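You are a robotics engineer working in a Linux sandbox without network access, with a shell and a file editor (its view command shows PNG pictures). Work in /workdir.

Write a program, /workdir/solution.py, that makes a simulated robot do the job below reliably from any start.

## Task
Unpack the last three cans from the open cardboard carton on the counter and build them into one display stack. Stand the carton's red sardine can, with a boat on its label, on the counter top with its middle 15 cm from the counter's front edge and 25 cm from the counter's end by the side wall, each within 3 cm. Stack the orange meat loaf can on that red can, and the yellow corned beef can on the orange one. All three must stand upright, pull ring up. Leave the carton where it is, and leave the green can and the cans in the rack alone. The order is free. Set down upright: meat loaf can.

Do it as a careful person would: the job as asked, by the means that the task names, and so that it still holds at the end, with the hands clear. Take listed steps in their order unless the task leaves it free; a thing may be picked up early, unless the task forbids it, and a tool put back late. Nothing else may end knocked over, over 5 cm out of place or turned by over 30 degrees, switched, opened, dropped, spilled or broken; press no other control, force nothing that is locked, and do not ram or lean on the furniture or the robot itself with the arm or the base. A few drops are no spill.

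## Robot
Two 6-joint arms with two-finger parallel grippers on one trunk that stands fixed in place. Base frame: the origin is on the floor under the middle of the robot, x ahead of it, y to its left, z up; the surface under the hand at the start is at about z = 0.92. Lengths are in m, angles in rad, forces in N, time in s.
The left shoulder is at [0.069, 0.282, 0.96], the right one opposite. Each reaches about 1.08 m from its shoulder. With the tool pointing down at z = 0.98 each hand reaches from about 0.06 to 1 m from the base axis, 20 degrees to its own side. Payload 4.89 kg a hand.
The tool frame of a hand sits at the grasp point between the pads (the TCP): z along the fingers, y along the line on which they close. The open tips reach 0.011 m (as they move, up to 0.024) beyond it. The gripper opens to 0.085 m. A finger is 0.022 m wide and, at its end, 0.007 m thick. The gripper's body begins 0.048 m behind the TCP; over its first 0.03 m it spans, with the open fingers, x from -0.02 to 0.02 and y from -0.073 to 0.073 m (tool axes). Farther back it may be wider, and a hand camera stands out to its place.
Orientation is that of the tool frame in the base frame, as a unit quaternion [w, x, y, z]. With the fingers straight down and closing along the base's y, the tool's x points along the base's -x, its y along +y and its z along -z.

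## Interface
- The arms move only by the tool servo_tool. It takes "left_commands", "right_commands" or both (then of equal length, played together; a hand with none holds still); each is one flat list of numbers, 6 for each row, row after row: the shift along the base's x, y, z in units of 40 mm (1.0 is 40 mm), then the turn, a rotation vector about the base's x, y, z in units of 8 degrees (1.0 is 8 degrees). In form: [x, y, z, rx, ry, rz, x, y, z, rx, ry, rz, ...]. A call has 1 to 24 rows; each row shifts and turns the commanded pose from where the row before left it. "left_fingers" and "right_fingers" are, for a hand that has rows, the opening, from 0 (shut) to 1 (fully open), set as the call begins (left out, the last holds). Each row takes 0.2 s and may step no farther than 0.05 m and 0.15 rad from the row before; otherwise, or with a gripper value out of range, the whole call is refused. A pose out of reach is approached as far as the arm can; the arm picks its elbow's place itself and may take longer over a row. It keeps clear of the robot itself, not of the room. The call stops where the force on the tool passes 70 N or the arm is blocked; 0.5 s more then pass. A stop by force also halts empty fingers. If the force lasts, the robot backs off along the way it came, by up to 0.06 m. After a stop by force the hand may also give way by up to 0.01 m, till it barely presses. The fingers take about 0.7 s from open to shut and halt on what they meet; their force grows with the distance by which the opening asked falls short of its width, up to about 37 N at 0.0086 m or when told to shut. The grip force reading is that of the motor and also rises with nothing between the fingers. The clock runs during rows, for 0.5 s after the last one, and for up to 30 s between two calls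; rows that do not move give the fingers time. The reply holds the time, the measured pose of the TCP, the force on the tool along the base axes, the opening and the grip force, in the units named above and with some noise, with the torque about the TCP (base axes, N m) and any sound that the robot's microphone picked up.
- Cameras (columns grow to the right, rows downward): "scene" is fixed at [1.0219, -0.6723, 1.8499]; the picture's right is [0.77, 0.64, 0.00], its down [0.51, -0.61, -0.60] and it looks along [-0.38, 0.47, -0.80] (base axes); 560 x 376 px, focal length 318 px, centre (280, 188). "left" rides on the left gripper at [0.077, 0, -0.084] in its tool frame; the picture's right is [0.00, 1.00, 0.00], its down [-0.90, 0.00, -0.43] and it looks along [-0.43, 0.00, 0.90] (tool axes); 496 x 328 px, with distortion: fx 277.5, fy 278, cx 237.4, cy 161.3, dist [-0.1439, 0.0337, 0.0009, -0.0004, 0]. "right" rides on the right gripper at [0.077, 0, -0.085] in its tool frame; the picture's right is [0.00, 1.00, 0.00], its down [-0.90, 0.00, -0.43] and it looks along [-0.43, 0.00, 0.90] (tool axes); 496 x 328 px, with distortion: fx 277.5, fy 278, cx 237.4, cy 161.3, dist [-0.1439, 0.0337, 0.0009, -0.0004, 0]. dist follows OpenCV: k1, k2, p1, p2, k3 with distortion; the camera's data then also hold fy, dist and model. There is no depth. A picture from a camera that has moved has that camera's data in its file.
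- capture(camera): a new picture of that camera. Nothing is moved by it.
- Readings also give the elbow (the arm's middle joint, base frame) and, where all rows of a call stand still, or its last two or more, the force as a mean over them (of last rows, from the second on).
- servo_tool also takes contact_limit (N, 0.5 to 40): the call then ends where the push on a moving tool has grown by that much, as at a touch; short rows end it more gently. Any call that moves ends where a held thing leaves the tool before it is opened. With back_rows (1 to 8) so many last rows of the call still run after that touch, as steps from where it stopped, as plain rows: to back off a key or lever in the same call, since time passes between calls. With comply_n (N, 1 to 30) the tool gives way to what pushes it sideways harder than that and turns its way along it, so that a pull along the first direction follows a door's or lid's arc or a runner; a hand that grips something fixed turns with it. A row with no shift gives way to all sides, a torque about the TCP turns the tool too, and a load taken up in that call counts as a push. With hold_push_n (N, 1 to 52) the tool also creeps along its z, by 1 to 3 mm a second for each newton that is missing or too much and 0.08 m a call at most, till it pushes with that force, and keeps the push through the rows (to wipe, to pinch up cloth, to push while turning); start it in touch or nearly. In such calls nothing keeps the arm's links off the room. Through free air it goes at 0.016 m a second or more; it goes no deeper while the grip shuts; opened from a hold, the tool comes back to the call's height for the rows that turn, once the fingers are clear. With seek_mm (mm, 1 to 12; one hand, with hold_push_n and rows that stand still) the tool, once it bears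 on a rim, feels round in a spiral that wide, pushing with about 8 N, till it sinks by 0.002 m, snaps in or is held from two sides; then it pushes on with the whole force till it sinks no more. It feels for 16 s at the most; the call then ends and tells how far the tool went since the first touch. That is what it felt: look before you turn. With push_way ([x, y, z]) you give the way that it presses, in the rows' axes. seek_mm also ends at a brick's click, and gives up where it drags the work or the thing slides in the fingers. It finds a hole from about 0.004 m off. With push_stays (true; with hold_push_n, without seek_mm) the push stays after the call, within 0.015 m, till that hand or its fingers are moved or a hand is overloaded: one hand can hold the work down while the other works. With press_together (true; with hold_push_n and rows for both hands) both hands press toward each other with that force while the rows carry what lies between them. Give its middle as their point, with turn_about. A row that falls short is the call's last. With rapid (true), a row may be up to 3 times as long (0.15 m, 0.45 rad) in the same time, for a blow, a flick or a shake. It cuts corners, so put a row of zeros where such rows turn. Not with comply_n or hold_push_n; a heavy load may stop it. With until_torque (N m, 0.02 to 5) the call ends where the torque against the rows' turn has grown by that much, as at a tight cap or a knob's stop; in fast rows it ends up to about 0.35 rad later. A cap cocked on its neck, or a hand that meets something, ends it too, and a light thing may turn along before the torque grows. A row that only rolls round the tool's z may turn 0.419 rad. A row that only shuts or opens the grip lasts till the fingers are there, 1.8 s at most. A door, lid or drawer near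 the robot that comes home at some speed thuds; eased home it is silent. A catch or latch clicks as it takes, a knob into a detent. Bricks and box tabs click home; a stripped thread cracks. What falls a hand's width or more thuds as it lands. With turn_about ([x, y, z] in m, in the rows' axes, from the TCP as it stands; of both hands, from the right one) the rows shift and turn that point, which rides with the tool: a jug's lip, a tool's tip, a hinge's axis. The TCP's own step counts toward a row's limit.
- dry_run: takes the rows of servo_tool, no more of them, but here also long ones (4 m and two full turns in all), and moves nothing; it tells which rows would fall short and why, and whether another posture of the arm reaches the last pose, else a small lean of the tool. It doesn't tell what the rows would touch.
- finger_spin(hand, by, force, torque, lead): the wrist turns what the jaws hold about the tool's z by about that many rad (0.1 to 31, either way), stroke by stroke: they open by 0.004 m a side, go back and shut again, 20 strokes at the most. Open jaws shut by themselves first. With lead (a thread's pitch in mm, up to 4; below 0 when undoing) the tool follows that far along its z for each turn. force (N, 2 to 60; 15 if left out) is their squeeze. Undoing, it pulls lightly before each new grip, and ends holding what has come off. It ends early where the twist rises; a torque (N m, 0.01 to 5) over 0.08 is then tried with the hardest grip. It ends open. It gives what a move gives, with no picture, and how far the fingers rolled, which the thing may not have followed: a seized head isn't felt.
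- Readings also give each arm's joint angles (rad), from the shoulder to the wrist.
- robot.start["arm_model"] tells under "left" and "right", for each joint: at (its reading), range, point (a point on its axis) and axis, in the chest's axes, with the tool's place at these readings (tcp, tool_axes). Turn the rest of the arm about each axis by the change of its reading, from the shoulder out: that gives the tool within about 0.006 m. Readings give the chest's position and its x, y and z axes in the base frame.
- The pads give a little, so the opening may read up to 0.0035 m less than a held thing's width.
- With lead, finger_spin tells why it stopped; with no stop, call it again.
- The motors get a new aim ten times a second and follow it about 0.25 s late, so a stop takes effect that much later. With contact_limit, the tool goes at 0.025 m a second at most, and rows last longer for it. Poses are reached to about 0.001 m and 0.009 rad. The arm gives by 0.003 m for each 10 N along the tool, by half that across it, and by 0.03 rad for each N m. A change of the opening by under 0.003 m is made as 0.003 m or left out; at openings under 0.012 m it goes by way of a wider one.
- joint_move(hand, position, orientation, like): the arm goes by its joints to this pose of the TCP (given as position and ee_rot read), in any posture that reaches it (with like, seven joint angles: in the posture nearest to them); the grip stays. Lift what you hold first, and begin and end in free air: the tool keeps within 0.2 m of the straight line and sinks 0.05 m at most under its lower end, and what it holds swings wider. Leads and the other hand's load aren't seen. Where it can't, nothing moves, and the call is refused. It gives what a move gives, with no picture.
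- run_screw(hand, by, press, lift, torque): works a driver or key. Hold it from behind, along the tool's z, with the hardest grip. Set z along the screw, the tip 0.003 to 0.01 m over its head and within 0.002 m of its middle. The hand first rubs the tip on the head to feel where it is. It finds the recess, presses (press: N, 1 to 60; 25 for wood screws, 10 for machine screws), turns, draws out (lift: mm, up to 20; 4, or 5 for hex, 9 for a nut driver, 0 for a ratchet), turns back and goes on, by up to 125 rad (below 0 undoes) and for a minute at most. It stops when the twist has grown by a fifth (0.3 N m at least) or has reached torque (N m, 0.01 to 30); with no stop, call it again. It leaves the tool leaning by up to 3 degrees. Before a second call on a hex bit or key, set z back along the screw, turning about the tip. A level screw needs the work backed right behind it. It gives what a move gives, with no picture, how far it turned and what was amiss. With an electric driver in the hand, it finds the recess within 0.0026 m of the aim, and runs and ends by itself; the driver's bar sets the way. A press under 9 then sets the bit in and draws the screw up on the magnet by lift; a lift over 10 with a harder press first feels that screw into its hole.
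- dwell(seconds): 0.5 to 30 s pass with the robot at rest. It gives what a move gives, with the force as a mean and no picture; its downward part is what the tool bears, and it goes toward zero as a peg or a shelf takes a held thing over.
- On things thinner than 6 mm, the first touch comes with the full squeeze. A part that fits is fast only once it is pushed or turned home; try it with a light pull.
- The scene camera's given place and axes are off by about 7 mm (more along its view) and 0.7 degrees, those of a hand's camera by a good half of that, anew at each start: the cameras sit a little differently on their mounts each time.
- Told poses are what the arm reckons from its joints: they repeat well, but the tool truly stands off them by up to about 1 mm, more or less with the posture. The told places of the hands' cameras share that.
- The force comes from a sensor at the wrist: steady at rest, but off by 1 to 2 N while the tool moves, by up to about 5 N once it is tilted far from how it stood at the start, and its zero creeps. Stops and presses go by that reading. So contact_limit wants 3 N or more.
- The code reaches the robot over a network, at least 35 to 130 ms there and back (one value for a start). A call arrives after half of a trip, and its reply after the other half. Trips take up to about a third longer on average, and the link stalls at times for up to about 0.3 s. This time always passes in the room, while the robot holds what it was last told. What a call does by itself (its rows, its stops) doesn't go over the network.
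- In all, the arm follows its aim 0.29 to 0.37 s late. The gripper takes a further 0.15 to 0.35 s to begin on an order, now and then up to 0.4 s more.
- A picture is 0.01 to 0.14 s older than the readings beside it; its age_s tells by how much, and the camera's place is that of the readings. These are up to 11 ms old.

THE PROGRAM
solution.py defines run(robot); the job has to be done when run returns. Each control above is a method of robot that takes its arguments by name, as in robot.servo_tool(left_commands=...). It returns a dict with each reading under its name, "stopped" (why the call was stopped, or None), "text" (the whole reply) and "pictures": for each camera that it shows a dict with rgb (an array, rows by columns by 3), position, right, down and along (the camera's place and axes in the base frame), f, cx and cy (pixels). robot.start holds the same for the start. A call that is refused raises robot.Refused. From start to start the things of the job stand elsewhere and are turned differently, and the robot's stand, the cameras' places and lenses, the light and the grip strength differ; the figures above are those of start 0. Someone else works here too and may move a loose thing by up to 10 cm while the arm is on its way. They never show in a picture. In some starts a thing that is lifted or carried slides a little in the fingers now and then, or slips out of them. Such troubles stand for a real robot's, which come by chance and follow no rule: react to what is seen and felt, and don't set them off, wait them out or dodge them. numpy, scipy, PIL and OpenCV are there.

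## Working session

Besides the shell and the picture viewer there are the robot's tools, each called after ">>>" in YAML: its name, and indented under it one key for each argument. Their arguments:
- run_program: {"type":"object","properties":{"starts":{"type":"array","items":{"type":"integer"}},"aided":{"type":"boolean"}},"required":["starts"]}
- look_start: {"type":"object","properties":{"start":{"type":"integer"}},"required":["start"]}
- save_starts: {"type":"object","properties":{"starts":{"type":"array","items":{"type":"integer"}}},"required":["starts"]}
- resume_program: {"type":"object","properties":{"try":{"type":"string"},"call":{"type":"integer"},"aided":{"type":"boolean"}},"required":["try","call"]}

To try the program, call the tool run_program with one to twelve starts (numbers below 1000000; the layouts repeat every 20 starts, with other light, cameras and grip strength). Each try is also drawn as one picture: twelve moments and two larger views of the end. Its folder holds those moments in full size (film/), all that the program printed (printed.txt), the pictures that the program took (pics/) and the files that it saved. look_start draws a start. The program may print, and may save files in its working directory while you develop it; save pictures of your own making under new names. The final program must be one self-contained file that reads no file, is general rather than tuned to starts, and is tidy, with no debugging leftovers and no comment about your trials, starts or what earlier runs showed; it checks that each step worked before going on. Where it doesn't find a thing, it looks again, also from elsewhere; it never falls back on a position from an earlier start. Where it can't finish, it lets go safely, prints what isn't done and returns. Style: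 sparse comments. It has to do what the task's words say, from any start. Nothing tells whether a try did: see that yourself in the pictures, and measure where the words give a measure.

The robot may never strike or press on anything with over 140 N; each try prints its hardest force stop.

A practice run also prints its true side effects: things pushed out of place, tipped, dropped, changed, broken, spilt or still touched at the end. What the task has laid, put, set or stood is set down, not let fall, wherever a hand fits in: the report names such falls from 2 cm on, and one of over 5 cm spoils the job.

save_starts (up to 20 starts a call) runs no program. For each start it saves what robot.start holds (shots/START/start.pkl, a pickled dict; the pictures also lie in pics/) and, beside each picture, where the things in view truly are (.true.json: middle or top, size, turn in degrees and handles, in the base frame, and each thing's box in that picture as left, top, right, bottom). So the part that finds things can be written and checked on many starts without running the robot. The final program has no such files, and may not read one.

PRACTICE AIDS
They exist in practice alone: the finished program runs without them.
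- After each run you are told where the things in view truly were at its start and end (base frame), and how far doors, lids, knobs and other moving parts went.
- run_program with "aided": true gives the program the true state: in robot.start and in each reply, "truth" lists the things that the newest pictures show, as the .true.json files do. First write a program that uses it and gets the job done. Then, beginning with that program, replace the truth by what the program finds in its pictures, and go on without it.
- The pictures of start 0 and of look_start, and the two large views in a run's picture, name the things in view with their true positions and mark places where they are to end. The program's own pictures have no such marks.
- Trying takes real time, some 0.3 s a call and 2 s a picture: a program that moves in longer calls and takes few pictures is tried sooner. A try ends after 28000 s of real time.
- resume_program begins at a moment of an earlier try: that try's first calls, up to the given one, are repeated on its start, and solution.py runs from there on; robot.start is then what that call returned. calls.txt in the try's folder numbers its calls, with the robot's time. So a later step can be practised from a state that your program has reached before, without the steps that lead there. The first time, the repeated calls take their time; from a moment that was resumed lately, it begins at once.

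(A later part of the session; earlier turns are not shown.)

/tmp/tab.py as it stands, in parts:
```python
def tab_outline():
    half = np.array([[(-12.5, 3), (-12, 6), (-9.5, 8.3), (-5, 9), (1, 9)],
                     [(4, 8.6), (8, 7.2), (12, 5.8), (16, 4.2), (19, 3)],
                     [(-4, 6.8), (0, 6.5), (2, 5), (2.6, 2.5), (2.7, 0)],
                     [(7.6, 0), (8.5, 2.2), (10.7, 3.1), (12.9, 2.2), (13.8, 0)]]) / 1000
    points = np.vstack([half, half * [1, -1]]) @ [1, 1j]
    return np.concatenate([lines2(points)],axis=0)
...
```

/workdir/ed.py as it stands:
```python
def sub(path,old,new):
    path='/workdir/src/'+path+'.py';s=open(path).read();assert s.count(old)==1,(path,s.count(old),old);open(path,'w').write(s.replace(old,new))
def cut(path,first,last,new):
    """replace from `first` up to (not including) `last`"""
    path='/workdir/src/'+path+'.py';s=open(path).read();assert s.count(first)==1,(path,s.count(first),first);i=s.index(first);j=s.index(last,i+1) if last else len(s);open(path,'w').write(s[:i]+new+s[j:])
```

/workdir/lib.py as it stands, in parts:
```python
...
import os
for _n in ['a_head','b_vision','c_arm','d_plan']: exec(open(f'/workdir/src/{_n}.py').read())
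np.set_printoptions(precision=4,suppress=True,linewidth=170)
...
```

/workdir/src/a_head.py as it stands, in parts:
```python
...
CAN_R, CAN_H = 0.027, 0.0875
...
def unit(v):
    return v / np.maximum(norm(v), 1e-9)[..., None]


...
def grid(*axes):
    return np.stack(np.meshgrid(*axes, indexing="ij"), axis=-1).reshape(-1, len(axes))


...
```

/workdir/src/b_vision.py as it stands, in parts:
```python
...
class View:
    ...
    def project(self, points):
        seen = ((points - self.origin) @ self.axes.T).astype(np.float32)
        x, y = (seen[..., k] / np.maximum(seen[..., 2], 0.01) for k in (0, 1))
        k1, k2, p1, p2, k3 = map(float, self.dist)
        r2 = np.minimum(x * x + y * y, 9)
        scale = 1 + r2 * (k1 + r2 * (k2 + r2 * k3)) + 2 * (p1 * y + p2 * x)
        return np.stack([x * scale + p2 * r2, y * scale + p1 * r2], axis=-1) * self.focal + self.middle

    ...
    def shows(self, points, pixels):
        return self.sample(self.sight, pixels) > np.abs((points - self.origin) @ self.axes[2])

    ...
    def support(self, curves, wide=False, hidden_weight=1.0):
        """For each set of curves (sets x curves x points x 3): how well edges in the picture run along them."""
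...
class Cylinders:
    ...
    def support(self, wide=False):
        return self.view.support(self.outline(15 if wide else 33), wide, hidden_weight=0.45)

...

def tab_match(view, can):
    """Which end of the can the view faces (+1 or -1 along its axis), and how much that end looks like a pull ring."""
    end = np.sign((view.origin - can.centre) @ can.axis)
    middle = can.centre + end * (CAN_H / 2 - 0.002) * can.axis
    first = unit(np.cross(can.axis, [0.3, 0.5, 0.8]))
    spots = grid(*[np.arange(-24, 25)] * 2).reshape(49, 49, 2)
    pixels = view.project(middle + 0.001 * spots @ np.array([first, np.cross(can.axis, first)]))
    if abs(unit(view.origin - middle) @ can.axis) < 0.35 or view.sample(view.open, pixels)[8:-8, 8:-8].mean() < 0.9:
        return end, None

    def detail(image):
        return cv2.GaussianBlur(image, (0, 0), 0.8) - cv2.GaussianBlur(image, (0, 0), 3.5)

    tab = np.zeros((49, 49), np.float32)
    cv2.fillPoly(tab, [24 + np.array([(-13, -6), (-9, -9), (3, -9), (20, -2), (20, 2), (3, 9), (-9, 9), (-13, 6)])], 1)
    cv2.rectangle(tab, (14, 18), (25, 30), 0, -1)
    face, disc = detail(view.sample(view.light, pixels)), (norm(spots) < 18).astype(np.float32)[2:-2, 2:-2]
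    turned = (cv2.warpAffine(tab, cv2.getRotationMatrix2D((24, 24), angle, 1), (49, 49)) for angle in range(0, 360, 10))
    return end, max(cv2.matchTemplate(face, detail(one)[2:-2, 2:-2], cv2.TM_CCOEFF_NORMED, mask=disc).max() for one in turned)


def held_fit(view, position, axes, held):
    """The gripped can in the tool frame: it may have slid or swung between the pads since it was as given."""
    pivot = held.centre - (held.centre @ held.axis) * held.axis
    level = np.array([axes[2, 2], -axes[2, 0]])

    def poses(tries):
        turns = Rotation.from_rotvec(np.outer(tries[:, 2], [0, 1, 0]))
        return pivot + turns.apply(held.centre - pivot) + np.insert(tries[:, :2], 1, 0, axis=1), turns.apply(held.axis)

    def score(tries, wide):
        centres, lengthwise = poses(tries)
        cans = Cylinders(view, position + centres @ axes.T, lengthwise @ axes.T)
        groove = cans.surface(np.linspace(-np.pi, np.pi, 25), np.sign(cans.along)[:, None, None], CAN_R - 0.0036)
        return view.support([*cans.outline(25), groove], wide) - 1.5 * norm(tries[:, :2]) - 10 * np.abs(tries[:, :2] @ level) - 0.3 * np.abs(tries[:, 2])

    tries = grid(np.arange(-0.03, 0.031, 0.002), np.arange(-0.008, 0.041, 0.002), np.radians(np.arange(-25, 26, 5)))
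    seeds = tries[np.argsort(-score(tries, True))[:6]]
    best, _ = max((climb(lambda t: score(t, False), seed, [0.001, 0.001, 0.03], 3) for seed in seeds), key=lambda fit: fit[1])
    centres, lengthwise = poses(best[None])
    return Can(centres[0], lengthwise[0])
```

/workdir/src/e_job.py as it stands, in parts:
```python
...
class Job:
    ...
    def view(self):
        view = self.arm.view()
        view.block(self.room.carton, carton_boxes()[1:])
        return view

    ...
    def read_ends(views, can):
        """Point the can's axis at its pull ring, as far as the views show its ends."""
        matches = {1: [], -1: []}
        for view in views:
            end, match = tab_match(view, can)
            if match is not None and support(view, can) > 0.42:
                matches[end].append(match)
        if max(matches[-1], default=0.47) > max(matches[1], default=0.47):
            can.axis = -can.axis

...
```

View /tmp/a.png

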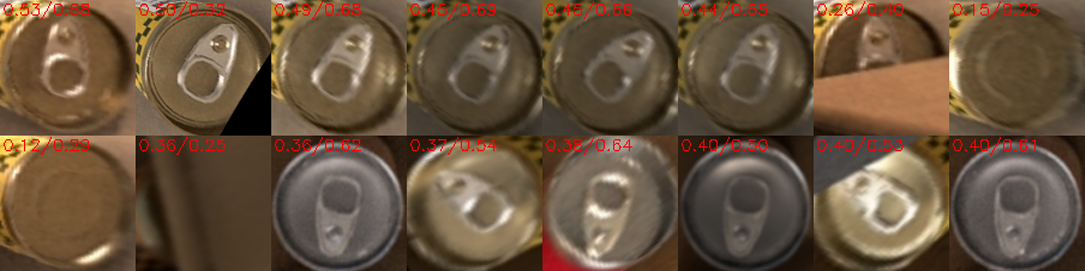

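```bash
cd /workdir && python3 - <<'EOF'
import sys;sys.path.insert(0,'/workdir')
from ed import *
cut('b_vision','def tab_match','def held_fit','''def tab_outline():
    """The pull ring's edges, hole and rivet, as complex numbers in the plane of the lid."""
    half = np.array([[(-12.5, 3), (-12, 6), (-9.5, 8.3), (-5, 9), (1, 9)],
                     [(4, 8.6), (8, 7.2), (12, 5.8), (16, 4.2), (19, 3)],
                     [(-4, 6.8), (0, 6.5), (2, 5), (2.6, 2.5), (2.7, 0)],
                     [(7.6, 0), (8.5, 2.2), (10.7, 3.1), (12.9, 2.2), (13.8, 0)]]) @ [0.001, 0.001j]
    return np.array([np.interp(np.linspace(0, 4, 13), np.arange(5), curve) for curve in (*half, *half.conj())])


def tab_match(view, can):
    """Which end of the can the view faces (+1 or -1 along its axis), and how much that end looks like a pull ring."""
    end = np.sign((view.origin - can.centre) @ can.axis)
    middle = can.centre + end * (CAN_H / 2 - 0.0015) * can.axis
    first = unit(np.cross(can.axis, [0.3, 0.5, 0.8]))
    tries = grid(np.radians(np.arange(0, 360, 6)), *[np.arange(-0.002, 0.0021, 0.001)] * 2)[:, None, None]
    flat = tab_outline() * np.exp(1j * tries[..., 0]) + tries[..., 1:] @ [1, 1j]
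    points = middle + flat.real[..., None] * first + flat.imag[..., None] * np.cross(can.axis, first)
    if abs(unit(view.origin - middle) @ can.axis) < 0.35 or view.shows(points, view.project(points)).mean() < 0.9:
        return end, None
    return end, view.support([points]).max()


''')
sub('e_job','default=0.47) > max(matches[1], default=0.47)','default=PLAIN_END) > max(matches[1], default=PLAIN_END)')
sub('a_head','HANDS =','PLAIN_END = 0.29  # a can end that matches the pull ring less than this is its bottom\nHANDS =')
EOF
python3 lg.py 013_start22 60 160 f | cut -c1-170 | sed -n 1,60p | grep -v "^ [lr] .*w .08" | head -40
```

```text
 l 60.8 16 [.596 -.171 1.12] F [-1.0,.3,-2.4] w .053 o[.597,-.171,1.098]/0
# check_load .1s [-.017,0.,.022],-36.3 s8 
# confirm .0s [.587,-.221,.963],[0.,0.,1.],[.66,.641] s8 
 l 63.0 6 [.588 -.223 1.118] F [-1.4,.6,-2.7] w .053 o[.588,-.225,1.096]/6
 l 67.0 24 [.589 -.223 1.075] F [-1.1,1.0,-1.6] w .053 STOP17 force o[.588,-.225,1.053]/6
 l 68.7 1 [.589 -.223 1.075] F [-1.1,.9,-.3] w .074 o[.59,-.242,1.05]/9
 l 70.8 7 [.588 -.222 1.145] F [-1.1,-.1,-1.2] w .074 
# confirm .0s [.589,-.244,1.051],[-0.,-0.,1.],[.43,.528] s9 
# place .5s y[.701 .233 .968]^ r[.587 -.222 .964]^ o[.59 -.245 1.051]^ s9 
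# plan 1.6s 'right',[.59,-.245,1.074,1.396,0.],[0.,0.,.07],[0.,0.],.1,.0 s9 
# confirm .0s [.591,-.250,1.051],[-0.,-0.,1.],[.54,.730] s10 
 r 85.9 1 [.589 -.244 1.143] F [-.2,-.1,.9] w .066 
 r 90.5 19 [.591 -.25 1.074] F [.2,-.8,.5] w .066 
 r 92.5 1 [.591 -.25 1.074] F [.7,-.8,2.4] w .053 r[.587,-.22,.964]/0 o[.592,-.244,1.051]/7
 r 94.5 6 [.591 -.25 1.139] F [.4,-.6,-1.6] w .053 o[.592,-.244,1.116]/7
# check_load .1s [-.006,0.,.025],-7.8 s11 
# pick .4s y[.701 .233 .968]^ r[.587 -.222 .964]^ s11 
 r 96.6 6 [.596 -.174 1.117] F [.3,-1.0,-1.7] w .053 o[.596,-.171,1.093]/1
# check_load .2s [-.006,0.,.025],-7.8 s12 
# confirm .1s [.586,-.222,.963],[0.,0.,1.],[.73,.647] s12 
 r 98.9 6 [.586 -.223 1.117] F [.0,-.8,-2.4] w .053 o[.587,-.221,1.093]/1
 r 102.8 24 [.586 -.223 1.076] F [.3,-1.3,-1.4] w .053 STOP17 force o[.587,-.221,1.052]/1
 r 104.5 1 [.586 -.223 1.076] F [-.2,-.8,.2] w .074 o[.587,-.221,1.051]/0
 r 106.6 7 [.586 -.224 1.146] F [.3,-.5,-.1] w .074 
# confirm .0s [.587,-.222,1.051],[0.,0.,1.],[.61,.714] s13 
# place .6s y[.701 .233 .968]^ r[.587 -.222 .964]^ o[.587 -.222 1.051]^ s13 
# plan .7s 'right',[.701,.233,.991,-2.094,-.524],[0.,0.,.07],[0.,0.],.7,.0 s13 
# confirm .0s [.701,.233,.967],[0.,0.,1.],[.75,.685] s14 
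 r 118.6 1 [.701 .233 1.061] F [.6,.9,1.6] w .066 
 r 122.9 18 [.701 .234 .991] F [.3,1.7,1.9] w .066 
 r 125.2 1 [.701 .234 .991] F [.1,1.7,2.5] w .053 y[.701,.233,.968]/0
 r 127.5 8 [.701 .234 1.126] F [.8,1.4,-.2] w .053 y[.702,.233,1.103]/0
# check_load .2s [-.013,0.,.022],-30.0 s15 
# pick .5s r[.587 -.222 .964]^ o[.587 -.222 1.051]^ s15 
 r 132.7 21 [.587 -.273 1.204] F [.3,1.8,-.4] w .053 y[.588,-.274,1.181]/0
# check_load .2s [-.015,0.,.025],-30.0 s16 
# confirm .0s [.587,-.220,1.051],[0.,0.,1.],[.75,.766] s16 
 r 135.0 6 [.587 -.221 1.208] F [.5,1.1,.4] w .053 y[.588,-.222,1.185]/0
 r 139.2 24 [.587 -.221 1.162] F [.4,1.2,2.9] w .053 STOP18 force y[.588,-.222,1.139]/0
 r 140.6 1 [.588 -.221 1.162] F [.5,1.3,2.1] w .074 
```

```bash
cd /workdir && ls && cat mk.sh && wc -l src/*.py && cat src/a_head.py src/b_vision.py
```

```text
cal.pkl
cam.py
conf.py
data.py
ed.py
kin.py
lg.py
lib.py
lids.pkl
m2.py
m3.py
mk.sh
mont.py
moved.py
offl.py
pics
runs
shots
show.py
slips.py
solution.py
src
src_v1
start0
summ.py
sv.py
t2.py
t_acc.py
t_cal.py
t_col.py
t_cov.py
t_find.py
t_fing.py
t_held.py
t_lid.py
t_lid2.py
t_or.py
t_plan.py
t_prof.py
t_ring.py
t_roll.py
t_site.py
t_sur.py
t_v.py
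v_cov.py
#!/bin/bash
cd /workdir/src; cat $(for n in "$@"; do echo $n.py; done) > ../solution.py
   88 src/a_head.py
  392 src/b_vision.py
  174 src/c_arm.py
  283 src/d_plan.py
  411 src/e_job.py
   97 src/x_aided.py
   40 src/x_spy.py
   40 src/x_topple.py
 1525 total
"""Unpack three cans from an open carton and stack them on the counter."""
from dataclasses import dataclass

import cv2
import numpy as np
from scipy.spatial.transform import Rotation

COUNTER_Z = 0.92
COUNTER_DEPTH, COUNTER_LENGTH = 0.55, 1.23
TRIM_WIDTH = 0.018
GOAL_FROM_FRONT, GOAL_FROM_END = 0.15, 0.25
CAN_R, CAN_H = 0.027, 0.0875
CARTON_HALF = np.array([0.091, 0.121])
CARTON_FLOOR, CARTON_RIM, FLAP = 0.004, 0.104, 0.095
ORDER = ("red", "orange", "yellow")
LABELS = (*ORDER, "green")
PLAIN_END = 0.29  # a can end that matches the pull ring less than this is its bottom
HANDS = ("left", "right")
FULL_OPENING, GRASP_OPENING = 0.085, 0.066
HOVER, ROLL_STROKE = 0.04, 0.045
HOME = (0.38, 0.44, 1.25)
CAMERA_PLACE, CAMERA_ALONG, CAMERA_TILT = np.array([0.077, 0, -0.084]), np.array([-0.43, 0, 0.903]), np.radians(25.5)
UP = np.array([0.0, 0.0, 1.0])


class Setback(Exception):
    """A step did not work; look again and go on from what is seen."""


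@dataclass
class Can:
    centre: np.ndarray
    axis: np.ndarray
    covered: bool = False

    @property
    def standing(self):
        return abs(self.axis[2]) > 0.97

    @property
    def top(self):
        return self.centre + self.axis * CAN_H / 2

    @property
    def foot(self):
        return self.centre - self.axis * CAN_H / 2


def norm(v):
    return np.linalg.norm(v, axis=-1)


def unit(v):
    return v / np.maximum(norm(v), 1e-9)[..., None]


def dot(a, b):
    return np.sum(a * b, axis=-1)


def wrap(angle):
    return (angle + np.pi) % (2 * np.pi) - np.pi


def heading(yaw):
    return np.stack([np.cos(yaw), np.sin(yaw), np.zeros_like(yaw)], axis=-1)


def grid(*axes):
    return np.stack(np.meshgrid(*axes, indexing="ij"), axis=-1).reshape(-1, len(axes))


@dataclass
class Site:
    """A level frame in the room: the counter's corner or the carton's middle."""
    origin: np.ndarray
    yaw: float

    @property
    def axes(self):
        return Rotation.from_euler("z", self.yaw).as_matrix()

    def to_world(self, points):
        return self.origin + np.asarray(points) @ self.axes.T

    def to_local(self, points):
        return (points - self.origin) @ self.axes



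# Vision. Things are found by laying their outlines over the pictures and keeping the pose that fits best.

def ramp(value, low, high):
    return np.clip((value - low) / (high - low), 0, 1)


class View:
    """A picture with maps of its edges and colours."""

    def __init__(self, picture, shift=0.0):
        self.origin = picture["position"] + shift
        self.axes = np.array([picture["right"], picture["down"], picture["along"]])
        self.focal = np.array([picture["f"], picture.get("fy", picture["f"])])
        self.middle = np.array([picture["cx"], picture["cy"]])
        self.dist = np.array(picture.get("dist", np.zeros(5)))
        rgb = picture["rgb"].astype(np.float32)
        self.open = np.ones(rgb.shape[:2], np.float32)
        self.sight = np.full(rgb.shape[:2], 9, np.float32)

        log = np.log(cv2.GaussianBlur(rgb, (0, 0), 0.8) + 10)
        self.light = log.mean(axis=-1)
        channels = np.dstack([self.light, log[..., 0] - log[..., 1], log[..., 1] - log[..., 2]])
        slope = (cv2.Scharr(channels, -1, 1, 0) + 1j * cv2.Scharr(channels, -1, 0, 1)) / 32
        doubled = (slope ** 2).sum(axis=-1)
        strength = np.sqrt(np.abs(doubled)) + 1e-6
        doubled /= strength * (strength + 0.05)
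        self.edges = np.dstack([doubled.real, doubled.imag])
        self.wide_edges = 1.5 * cv2.GaussianBlur(self.edges, (0, 0), 2)

        log = np.log(cv2.GaussianBlur(rgb, (0, 0), 1.0) + 4)
        warm, yellow = log[..., 0] - log[..., 1], log[..., 1] - log[..., 2]
        hue, depth = np.degrees(np.arctan2(yellow, warm)), np.hypot(warm, yellow)
        shade = log[..., 0] - np.median(log[..., 0])
        self.colours = {
            "red": ramp(depth, 0.25, 0.5) * ramp(hue, 38, 26) * ramp(hue, -50, -35),
            "orange": ramp(depth + 0.12 * shade, 0.55, 0.72) * ramp(hue, 38, 45) * ramp(hue, 63, 58),
            "yellow": ramp(depth, 0.45, 0.7) * ramp(hue, 61, 67) * ramp(hue, 110, 100),
            "green": ramp(warm, -0.08, -0.25) * ramp(yellow, -0.05, 0.05),
            "trim": ramp(warm + yellow, 0.02, -0.15) * ramp(yellow, 0.08, 0.0),
            "card": ramp(depth, 0.27, 0.4) * ramp(hue, 38, 46) * ramp(hue, 72, 64)}

    def project(self, points):
        seen = ((points - self.origin) @ self.axes.T).astype(np.float32)
        x, y = (seen[..., k] / np.maximum(seen[..., 2], 0.01) for k in (0, 1))
        k1, k2, p1, p2, k3 = map(float, self.dist)
        r2 = np.minimum(x * x + y * y, 9)
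        scale = 1 + r2 * (k1 + r2 * (k2 + r2 * k3)) + 2 * (p1 * y + p2 * x)
        return np.stack([x * scale + p2 * r2, y * scale + p1 * r2], axis=-1) * self.focal + self.middle

    def rays(self, pixels):
        lens = np.array([[self.focal[0], 0, self.middle[0]], [0, self.focal[1], self.middle[1]], [0, 0, 1]])
        flat = cv2.undistortPoints(np.reshape(pixels, (-1, 1, 2)).astype(float), lens, self.dist)[:, 0]
        return np.c_[flat, np.ones(len(flat))] @ self.axes

    def to_plane(self, pixels, z):
        rays = self.rays(pixels)
        return self.origin + rays * ((z - self.origin[2]) / np.minimum(rays[:, 2:], -1e-3))

    def hide(self, centres, radii):
        """Blank out what these balls cover."""
        depth = (centres - self.origin) @ self.axes[2]
        for pixel, size in zip(self.project(centres)[depth > 0.02], (radii / depth)[depth > 0.02] * self.focal[0]):
            cv2.circle(self.open, tuple(np.clip(pixel, -9999, 9999).astype(int).tolist()), int(size), 0, -1)
        for layer in (self.sight, self.edges, self.wide_edges, *self.colours.values()):
            layer[self.open == 0] = 0

    def block(self, site, boxes):
        """End the lines of sight where they meet these boxes."""
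        rays = self.rays(grid(*map(np.arange, self.sight.shape))[:, ::-1]) @ site.axes + 1e-9
        for box in boxes:
            low, high = (np.array(box) - site.to_local(self.origin))[:, None] / rays
            enter, leave = np.minimum(low, high).max(axis=-1), np.maximum(low, high).min(axis=-1)
            depth = np.where((enter > 0) & (enter < leave), enter + 0.008, 9)
            np.minimum(self.sight, depth.reshape(self.sight.shape), out=self.sight, casting="same_kind")

    def shows(self, points, pixels):
        return self.sample(self.sight, pixels) > np.abs((points - self.origin) @ self.axes[2])

    @staticmethod
    def sample(layer, pixels):
        table = pixels.reshape(len(pixels), -1, 2).astype(np.float32)
        values = np.concatenate([cv2.remap(layer, table[i:i + 30000], None, cv2.INTER_LINEAR)
                                 for i in range(0, len(table), 30000)])
        return values.reshape(pixels.shape[:-1] + layer.shape[2:])

    def support(self, curves, wide=False, hidden_weight=1.0):
        """For each set of curves (sets x curves x points x 3): how well edges in the picture run along them."""
        found = total = 0
        for points in curves:
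            pixels = self.project(points)
            step = np.diff(pixels, axis=-2)
            middles, length = pixels[..., 1:, :] - step / 2, norm(step) + 1e-6
            edge = self.sample(self.wide_edges if wide else self.edges, middles)
            shown = self.shows(points[..., 1:, :], middles)
            dx, dy = step[..., 0], step[..., 1]
            along = (edge[..., 0] * (dy * dy - dx * dx) - 2 * edge[..., 1] * dx * dy) / length
            found += np.sum(along * shown, axis=(1, 2))
            total += np.sum(length * np.where(shown, 1, hidden_weight), axis=(1, 2))
        return found / total


def lines(starts, ends, count):
    return starts[..., None, :] + np.linspace(0, 1, count)[:, None] * (ends - starts)[..., None, :]


def climb(score, start, steps, rounds=5):
    """Maximise by trying a shrinking grid around the best point so far."""
    pattern = grid(*[np.arange(-2, 3)] * len(steps))
    best, steps = np.array(start, float), np.array(steps, float)
    for _ in range(rounds):
        tries = best + pattern * steps
        values = score(tries)
        best, steps = tries[np.argmax(values)], steps * 0.55
    return best, values.max()


def pad_outline(opening):
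    corners = np.array([[(0.011, 0.0013, -0.001), (0.011, 0.0013, -0.0365)],
                        [(0.011, 0.0072, -0.001), (0.011, 0.0072, -0.0365)],
                        [(0.011, 0.0015, -0.0375), (0.011, 0.007, -0.0375)],
                        [(0.011, 0.001, 0), (0.011, 0.0065, 0)],
                        [(0.009, 0, 0), (-0.009, 0, 0)],
                        [(-0.011, 0, -0.003), (-0.011, 0, -0.0365)]])
    corners += [0.001, opening / 2, tip_depth(opening) - 0.003]
    corners = np.vstack([corners, corners * [1, -1, 1]])
    return lines(corners[:, 0], corners[:, 1], 10)


def mount_error(view, position, axes, opening):
    """How far the hand camera sits from its told place (tool axes), from where it shows the finger pads."""
    outline = pad_outline(opening)

    def score(shifts, wide=False):
        return view.support([position + (outline - shifts[:, None, None]) @ axes.T], wide)

    shifts = grid(*[np.arange(-0.012, 0.0121, 0.0012)] * 3)
    seeds = shifts[np.argsort(-score(shifts, wide=True))[:8]]
    return max((climb(score, seed, [0.0008] * 3) for seed in seeds), key=lambda fit: fit[1])


def placed(sites, points):
    """Local points as they lie for each (x, y, yaw) on the counter top."""
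    sites = sites.reshape(len(sites), *[1] * (points.ndim - 1), 3)
    yaw = sites[..., 2]
    return (np.concatenate([sites[..., :2], np.full_like(sites[..., :1], COUNTER_Z)], axis=-1)
            + points[..., :1] * heading(yaw) + points[..., 1:2] * heading(yaw + np.pi / 2) + points[..., 2:] * UP)


def blobs(view, colour, least, count):
    """The middles of the largest patches of a colour."""
    mask = cv2.morphologyEx((view.colours[colour] > 0.5).astype(np.uint8), cv2.MORPH_CLOSE, np.ones((5, 5)))
    _, _, stats, middles = cv2.connectedComponentsWithStats(mask)
    areas = stats[1:, cv2.CC_STAT_AREA]
    return [middles[1 + i] for i in np.argsort(-areas)[:count] if areas[i] >= least]


def find_counter(view):
    """The counter's front corner by the side wall, where the blue strip along its front edge ends."""
    strip = grid([0.006, 0.012], np.arange(0.006, 0.3, 0.012), [0.0])
    top = grid([0.024, 0.04, 0.08], np.arange(0.006, 0.3, 0.024), [0.0])
    beyond = grid(np.arange(0, 0.05, 0.006), [-0.03, -0.02, -0.01], [0.0])
    last = grid([0.006, 0.012], np.arange(0.004, 0.04, 0.006), [0.0])
    outline = lines(np.array([(TRIM_WIDTH, 0, 0), (TRIM_WIDTH, 0.15, 0), (0, 0, 0)]),
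                    np.array([(TRIM_WIDTH, 0.15, 0), (TRIM_WIDTH, 0.3, 0), (0.15, 0, 0)]), 16)
    trim, bare = view.colours["trim"], view.open - view.colours["trim"]

    def colour_score(sites):
        return np.prod([view.sample(layer, view.project(placed(sites, points))).mean(axis=-1) ** power
                        for layer, points, power in ((trim, strip, 1), (trim, last, 1), (bare, top, 2), (bare, beyond, 4))],
                       axis=0)

    sites = grid(np.arange(0.2, 0.75, 0.006), np.arange(-0.9, 0.1, 0.008), [0.0])
    ends = view.sample(trim, view.project(placed(sites, last))).mean(axis=-1) > 0.5
    sites = np.concatenate([sites[ends] + [0, 0, yaw] for yaw in np.radians(np.arange(-9, 10, 1.5))])
    if not len(sites):
        return None, 0.0
    site, quality = climb(lambda s: colour_score(s) + view.support([placed(s, outline)], wide=True),
                    sites[np.argmax(colour_score(sites) + view.support([placed(sites, outline)], wide=True))],
                    [0.003, 0.003, 0.01])
    return Site(np.r_[site[:2], COUNTER_Z], site[2]), quality


def carton_outline():
    x, y = CARTON_HALF
    rim, drop = CARTON_RIM - 0.002, -0.012 * UP
    front, back, side = np.array([(-x, y, rim), (x, y, rim), (0, FLAP, 0)])
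    mirror = np.array([1, -1, 1])
    half = np.array([(front, back), (front, front * [1, 0, 1]), (back, back * [1, 0, 1]),
                     (front, front + side + drop), (back, back + side + drop),
                     (front + side + drop, back + side + drop), (back, back + [FLAP, 0, 0] + drop)])
    both = np.vstack([half, half * mirror])
    return lines(both[:, 0], both[:, 1], 12)


def find_carton(view):
    """The open carton, from its rim and its spread flaps."""
    outline = carton_outline()
    card = grid(np.linspace(-0.07, 0.07, 4), np.linspace(-0.2, 0.2, 9), [CARTON_RIM - 0.006])

    def score(sites, wide=True):
        return (view.support([placed(sites, outline)], wide)
                + 0.3 * view.sample(view.colours["card"], view.project(placed(sites, card))).mean(axis=-1))

    fits = []
    for pixel in blobs(view, "card", 2500, 2):
        middle = view.to_plane(pixel, COUNTER_Z + CARTON_RIM)[0]
        sites = grid(middle[0] + np.arange(-0.08, 0.081, 0.008), middle[1] + np.arange(-0.12, 0.121, 0.008),
                     np.radians(np.arange(-16, 17, 4)))
        fits += [climb(score, site, [0.004, 0.004, 0.03], 4) for site in sites[np.argsort(-score(sites))[:5]]]
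    if not fits:
        return None, 0.0
    site, quality = climb(lambda s: score(s, wide=False), max(fits, key=lambda fit: fit[1])[0], [0.001, 0.001, 0.005], 3)
    return Site(np.r_[site[:2], COUNTER_Z], site[2]), quality


class Cylinders:
    """Trial poses of a can, as one view would show them."""

    def __init__(self, view, centres, axes, covered=False):
        self.view, self.centres, self.axes, self.covered = view, centres, axes, covered
        offset = view.origin - centres
        self.along = dot(offset, axes)
        radial = offset - self.along[:, None] * axes + 1e-7
        self.near = unit(radial)
        self.half_angle = np.arccos(np.minimum(CAN_R / norm(radial), 1))[:, None, None]
        self.side_shown = ramp((norm(radial) - CAN_R) / norm(offset), 0.03, 0.35)

    def surface(self, angles, heights, radius=CAN_R):
        parts = np.broadcast_arrays(radius * np.cos(angles), radius * np.sin(angles), heights * CAN_H / 2)
        frames = np.stack([self.near, np.cross(self.axes, self.near), self.axes], axis=1)
        return self.centres[:, None, None] + np.stack(parts, axis=-1) @ frames[:, None]

    def outline(self, count):
        ends = np.array([[-1.0], [1.0]])
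        arcs = np.where((self.along[:, None, None] * ends > CAN_H / 2) & (not self.covered), np.pi, self.half_angle)
        return [self.surface(arcs * np.linspace(-1, 1, count), ends, CAN_R - 0.0002),
                self.surface(self.half_angle * ends, np.linspace(-1, 1, count // 3) * (self.half_angle > 0))]

    def support(self, wide=False):
        return self.view.support(self.outline(15 if wide else 33), wide, hidden_weight=0.45)

    def label(self, layer):
        points = self.surface(self.half_angle * np.linspace(-0.6, 0.6, 9), np.linspace(-0.8, 0.8, 9)[:, None])
        pixels = self.view.project(points)
        return self.side_shown * np.mean(self.view.sample(layer, pixels) * self.view.shows(points, pixels), axis=(1, 2))


def resting(tries, z):
    """Centres and axes for (x, y) of standing cans or (x, y, bearing) of lying ones."""
    centres = np.c_[tries[:, :2], np.broadcast_to(z, len(tries))]
    return centres, heading(tries[:, 2]) if tries.shape[1] == 3 else np.tile(UP, (len(tries), 1))


def settle(views, can, reach=0.0):
    """The best fit of a resting can within reach of a guess."""
    def score(tries, wide):
        return sum(Cylinders(view, *resting(tries, can.centre[2]), can.covered).support(wide) for view in views)

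    shifts = np.arange(-reach, reach + 1e-6, 0.002 if can.standing else 0.004)
    turns = [] if can.standing else [np.arctan2(can.axis[1], can.axis[0]) + np.radians(np.arange(-12, 13, 6))]
    tries = grid(can.centre[0] + shifts, can.centre[1] + shifts, *turns)
    best = tries[np.argmax(score(tries, True))]
    for wide, steps in ((True, [0.002, 0.002, 0.05]), (False, [0.001, 0.001, 0.02])):
        best, _ = climb(lambda tries: score(tries, wide), best, steps[:len(best)], 3)
    centres, axes = resting(best[None], can.centre[2])
    return Can(centres[0], can.axis if can.standing else axes[0], can.covered)


def as_seen(view, can):
    return Cylinders(view, can.centre[None], can.axis[None], can.covered)


def support(view, can):
    return as_seen(view, can).support()[0]


def label_colour(views, can):
    """The colour that clearly leads on the can's label, and its share of the label."""
    seen = [as_seen(view, can) for view in views]
    shown = sum(one.label(one.view.open)[0] for one in seen) + 0.1
    shares = {colour: sum(one.label(one.view.colours[colour])[0] for one in seen) / shown for colour in LABELS}
    second, colour = sorted(shares, key=shares.get)[-2:]
    return colour, shares[colour] * (shares[colour] > 2 * shares[second])


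def can_guesses(view, room):
    """Where the view has outlines like a can's: lying, standing or stacked."""
    guesses = []
    for height, step in ((CAN_R, 0.008), (0.5 * CAN_H, 0.004), (1.5 * CAN_H, 0.004), (2.5 * CAN_H, 0.003)):
        spots = room.counter.to_world(grid(np.arange(0, COUNTER_DEPTH, step), np.arange(0, COUNTER_LENGTH, step), [height]))
        spots[:, 2] += room.floor(spots) - COUNTER_Z
        near = (view.origin[2] - spots[:, 2] > 0.08) & (norm(view.origin - spots) < 0.6)
        spots = spots[near & (view.sample(view.open, view.project(spots)[:, None])[:, 0] > 0)]
        if not len(spots):
            continue
        bearings = np.radians(np.arange(0, 180, 15))[:, None] if height == CAN_R else np.zeros((1, 0))
        tries = np.c_[np.repeat(spots[:, :2], len(bearings), axis=0), np.tile(bearings, (len(spots), 1))]
        centres, axes = resting(tries, np.repeat(spots[:, 2], len(bearings)))
        scores = Cylinders(view, centres, axes).support(wide=True)
        for _ in range(8):
            best = np.argmax(scores)
            if scores[best] > 0.25:
                guesses.append(Can(centres[best], axes[best]))
            scores[norm(centres - centres[best]) < 0.02] = 0
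    guesses = [settle([view], can) for can in guesses]
    return [can for can in guesses if support(view, can) > 0.4]


def overlapping(one, other):
    reach = np.linspace(-1, 1, 5)[:, None] * (CAN_H / 2 - CAN_R)
    return norm((one.centre + reach * one.axis)[:, None] - (other.centre + reach * other.axis)).min() < 2 * CAN_R - 0.008


def name_cans(views, guesses):
    """The guesses that the views bear out, by the colour of their labels."""
    fits = [(np.array([support(view, can) for view in views]), can) for can in guesses]
    found, taken = {}, []
    for edges, can in sorted(fits, key=lambda fit: -np.sum(np.maximum(fit[0] - 0.25, 0) ** 2)):
        if any(overlapping(can, other) for other in taken):
            continue
        showing = [view for view, edge in zip(views, edges) if edge > 0.33]
        colour, share = label_colour(showing, can)
        if share > 0.15 and edges.max() + share / 2 > 0.68:
            if colour not in found:
                found[colour] = settle(showing, can)
                taken.append(can)
        elif edges.max() > 0.6:
            taken.append(can)
    for can in sorted(taken, key=lambda can: can.centre[2]):
        found.update(carriers(views, can))
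    return found


def carriers(views, can):
    """The cans under a stacked one, by the colour of their labels."""
    found = {}
    while can.centre[2] > COUNTER_Z + CAN_H:
        can = Can(can.centre - CAN_H * UP, UP, covered=True)
        showing = [view for view in views if as_seen(view, can).label(view.open)[0] > 0.7]
        if not showing:
            break
        can = settle(showing, can, 0.01)
        colour, share = label_colour(showing, can)
        if share > 0.12 and max(support(view, can) for view in showing) > 0.25:
            found[colour] = can
    return found


def tab_outline():
    """The pull ring's edges, hole and rivet, as complex numbers in the plane of the lid."""
    half = np.array([[(-12.5, 3), (-12, 6), (-9.5, 8.3), (-5, 9), (1, 9)],
                     [(4, 8.6), (8, 7.2), (12, 5.8), (16, 4.2), (19, 3)],
                     [(-4, 6.8), (0, 6.5), (2, 5), (2.6, 2.5), (2.7, 0)],
                     [(7.6, 0), (8.5, 2.2), (10.7, 3.1), (12.9, 2.2), (13.8, 0)]]) @ [0.001, 0.001j]
    return np.array([np.interp(np.linspace(0, 4, 13), np.arange(5), curve) for curve in (*half, *half.conj())])


def tab_match(view, can):
    """Which end of the can the view faces (+1 or -1 along its axis), and how much that end looks like a pull ring."""
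    end = np.sign((view.origin - can.centre) @ can.axis)
    middle = can.centre + end * (CAN_H / 2 - 0.0015) * can.axis
    first = unit(np.cross(can.axis, [0.3, 0.5, 0.8]))
    tries = grid(np.radians(np.arange(0, 360, 6)), *[np.arange(-0.002, 0.0021, 0.001)] * 2)[:, None, None]
    flat = tab_outline() * np.exp(1j * tries[..., 0]) + tries[..., 1:] @ [1, 1j]
    points = middle + flat.real[..., None] * first + flat.imag[..., None] * np.cross(can.axis, first)
    if abs(unit(view.origin - middle) @ can.axis) < 0.35 or view.shows(points, view.project(points)).mean() < 0.9:
        return end, None
    return end, view.support([points]).max()


def held_fit(view, position, axes, held):
    """The gripped can in the tool frame: it may have slid or swung between the pads since it was as given."""
    pivot = held.centre - (held.centre @ held.axis) * held.axis
    level = np.array([axes[2, 2], -axes[2, 0]])

    def poses(tries):
        turns = Rotation.from_rotvec(np.outer(tries[:, 2], [0, 1, 0]))
        return pivot + turns.apply(held.centre - pivot) + np.insert(tries[:, :2], 1, 0, axis=1), turns.apply(held.axis)

    def score(tries, wide):
        centres, lengthwise = poses(tries)
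        cans = Cylinders(view, position + centres @ axes.T, lengthwise @ axes.T)
        groove = cans.surface(np.linspace(-np.pi, np.pi, 25), np.sign(cans.along)[:, None, None], CAN_R - 0.0036)
        return view.support([*cans.outline(25), groove], wide) - 1.5 * norm(tries[:, :2]) - 10 * np.abs(tries[:, :2] @ level) - 0.3 * np.abs(tries[:, 2])

    tries = grid(np.arange(-0.03, 0.031, 0.002), np.arange(-0.008, 0.041, 0.002), np.radians(np.arange(-25, 26, 5)))
    seeds = tries[np.argsort(-score(tries, True))[:6]]
    best, _ = max((climb(lambda t: score(t, False), seed, [0.001, 0.001, 0.03], 3) for seed in seeds), key=lambda fit: fit[1])
    centres, lengthwise = poses(best[None])
    return Can(centres[0], lengthwise[0])
```

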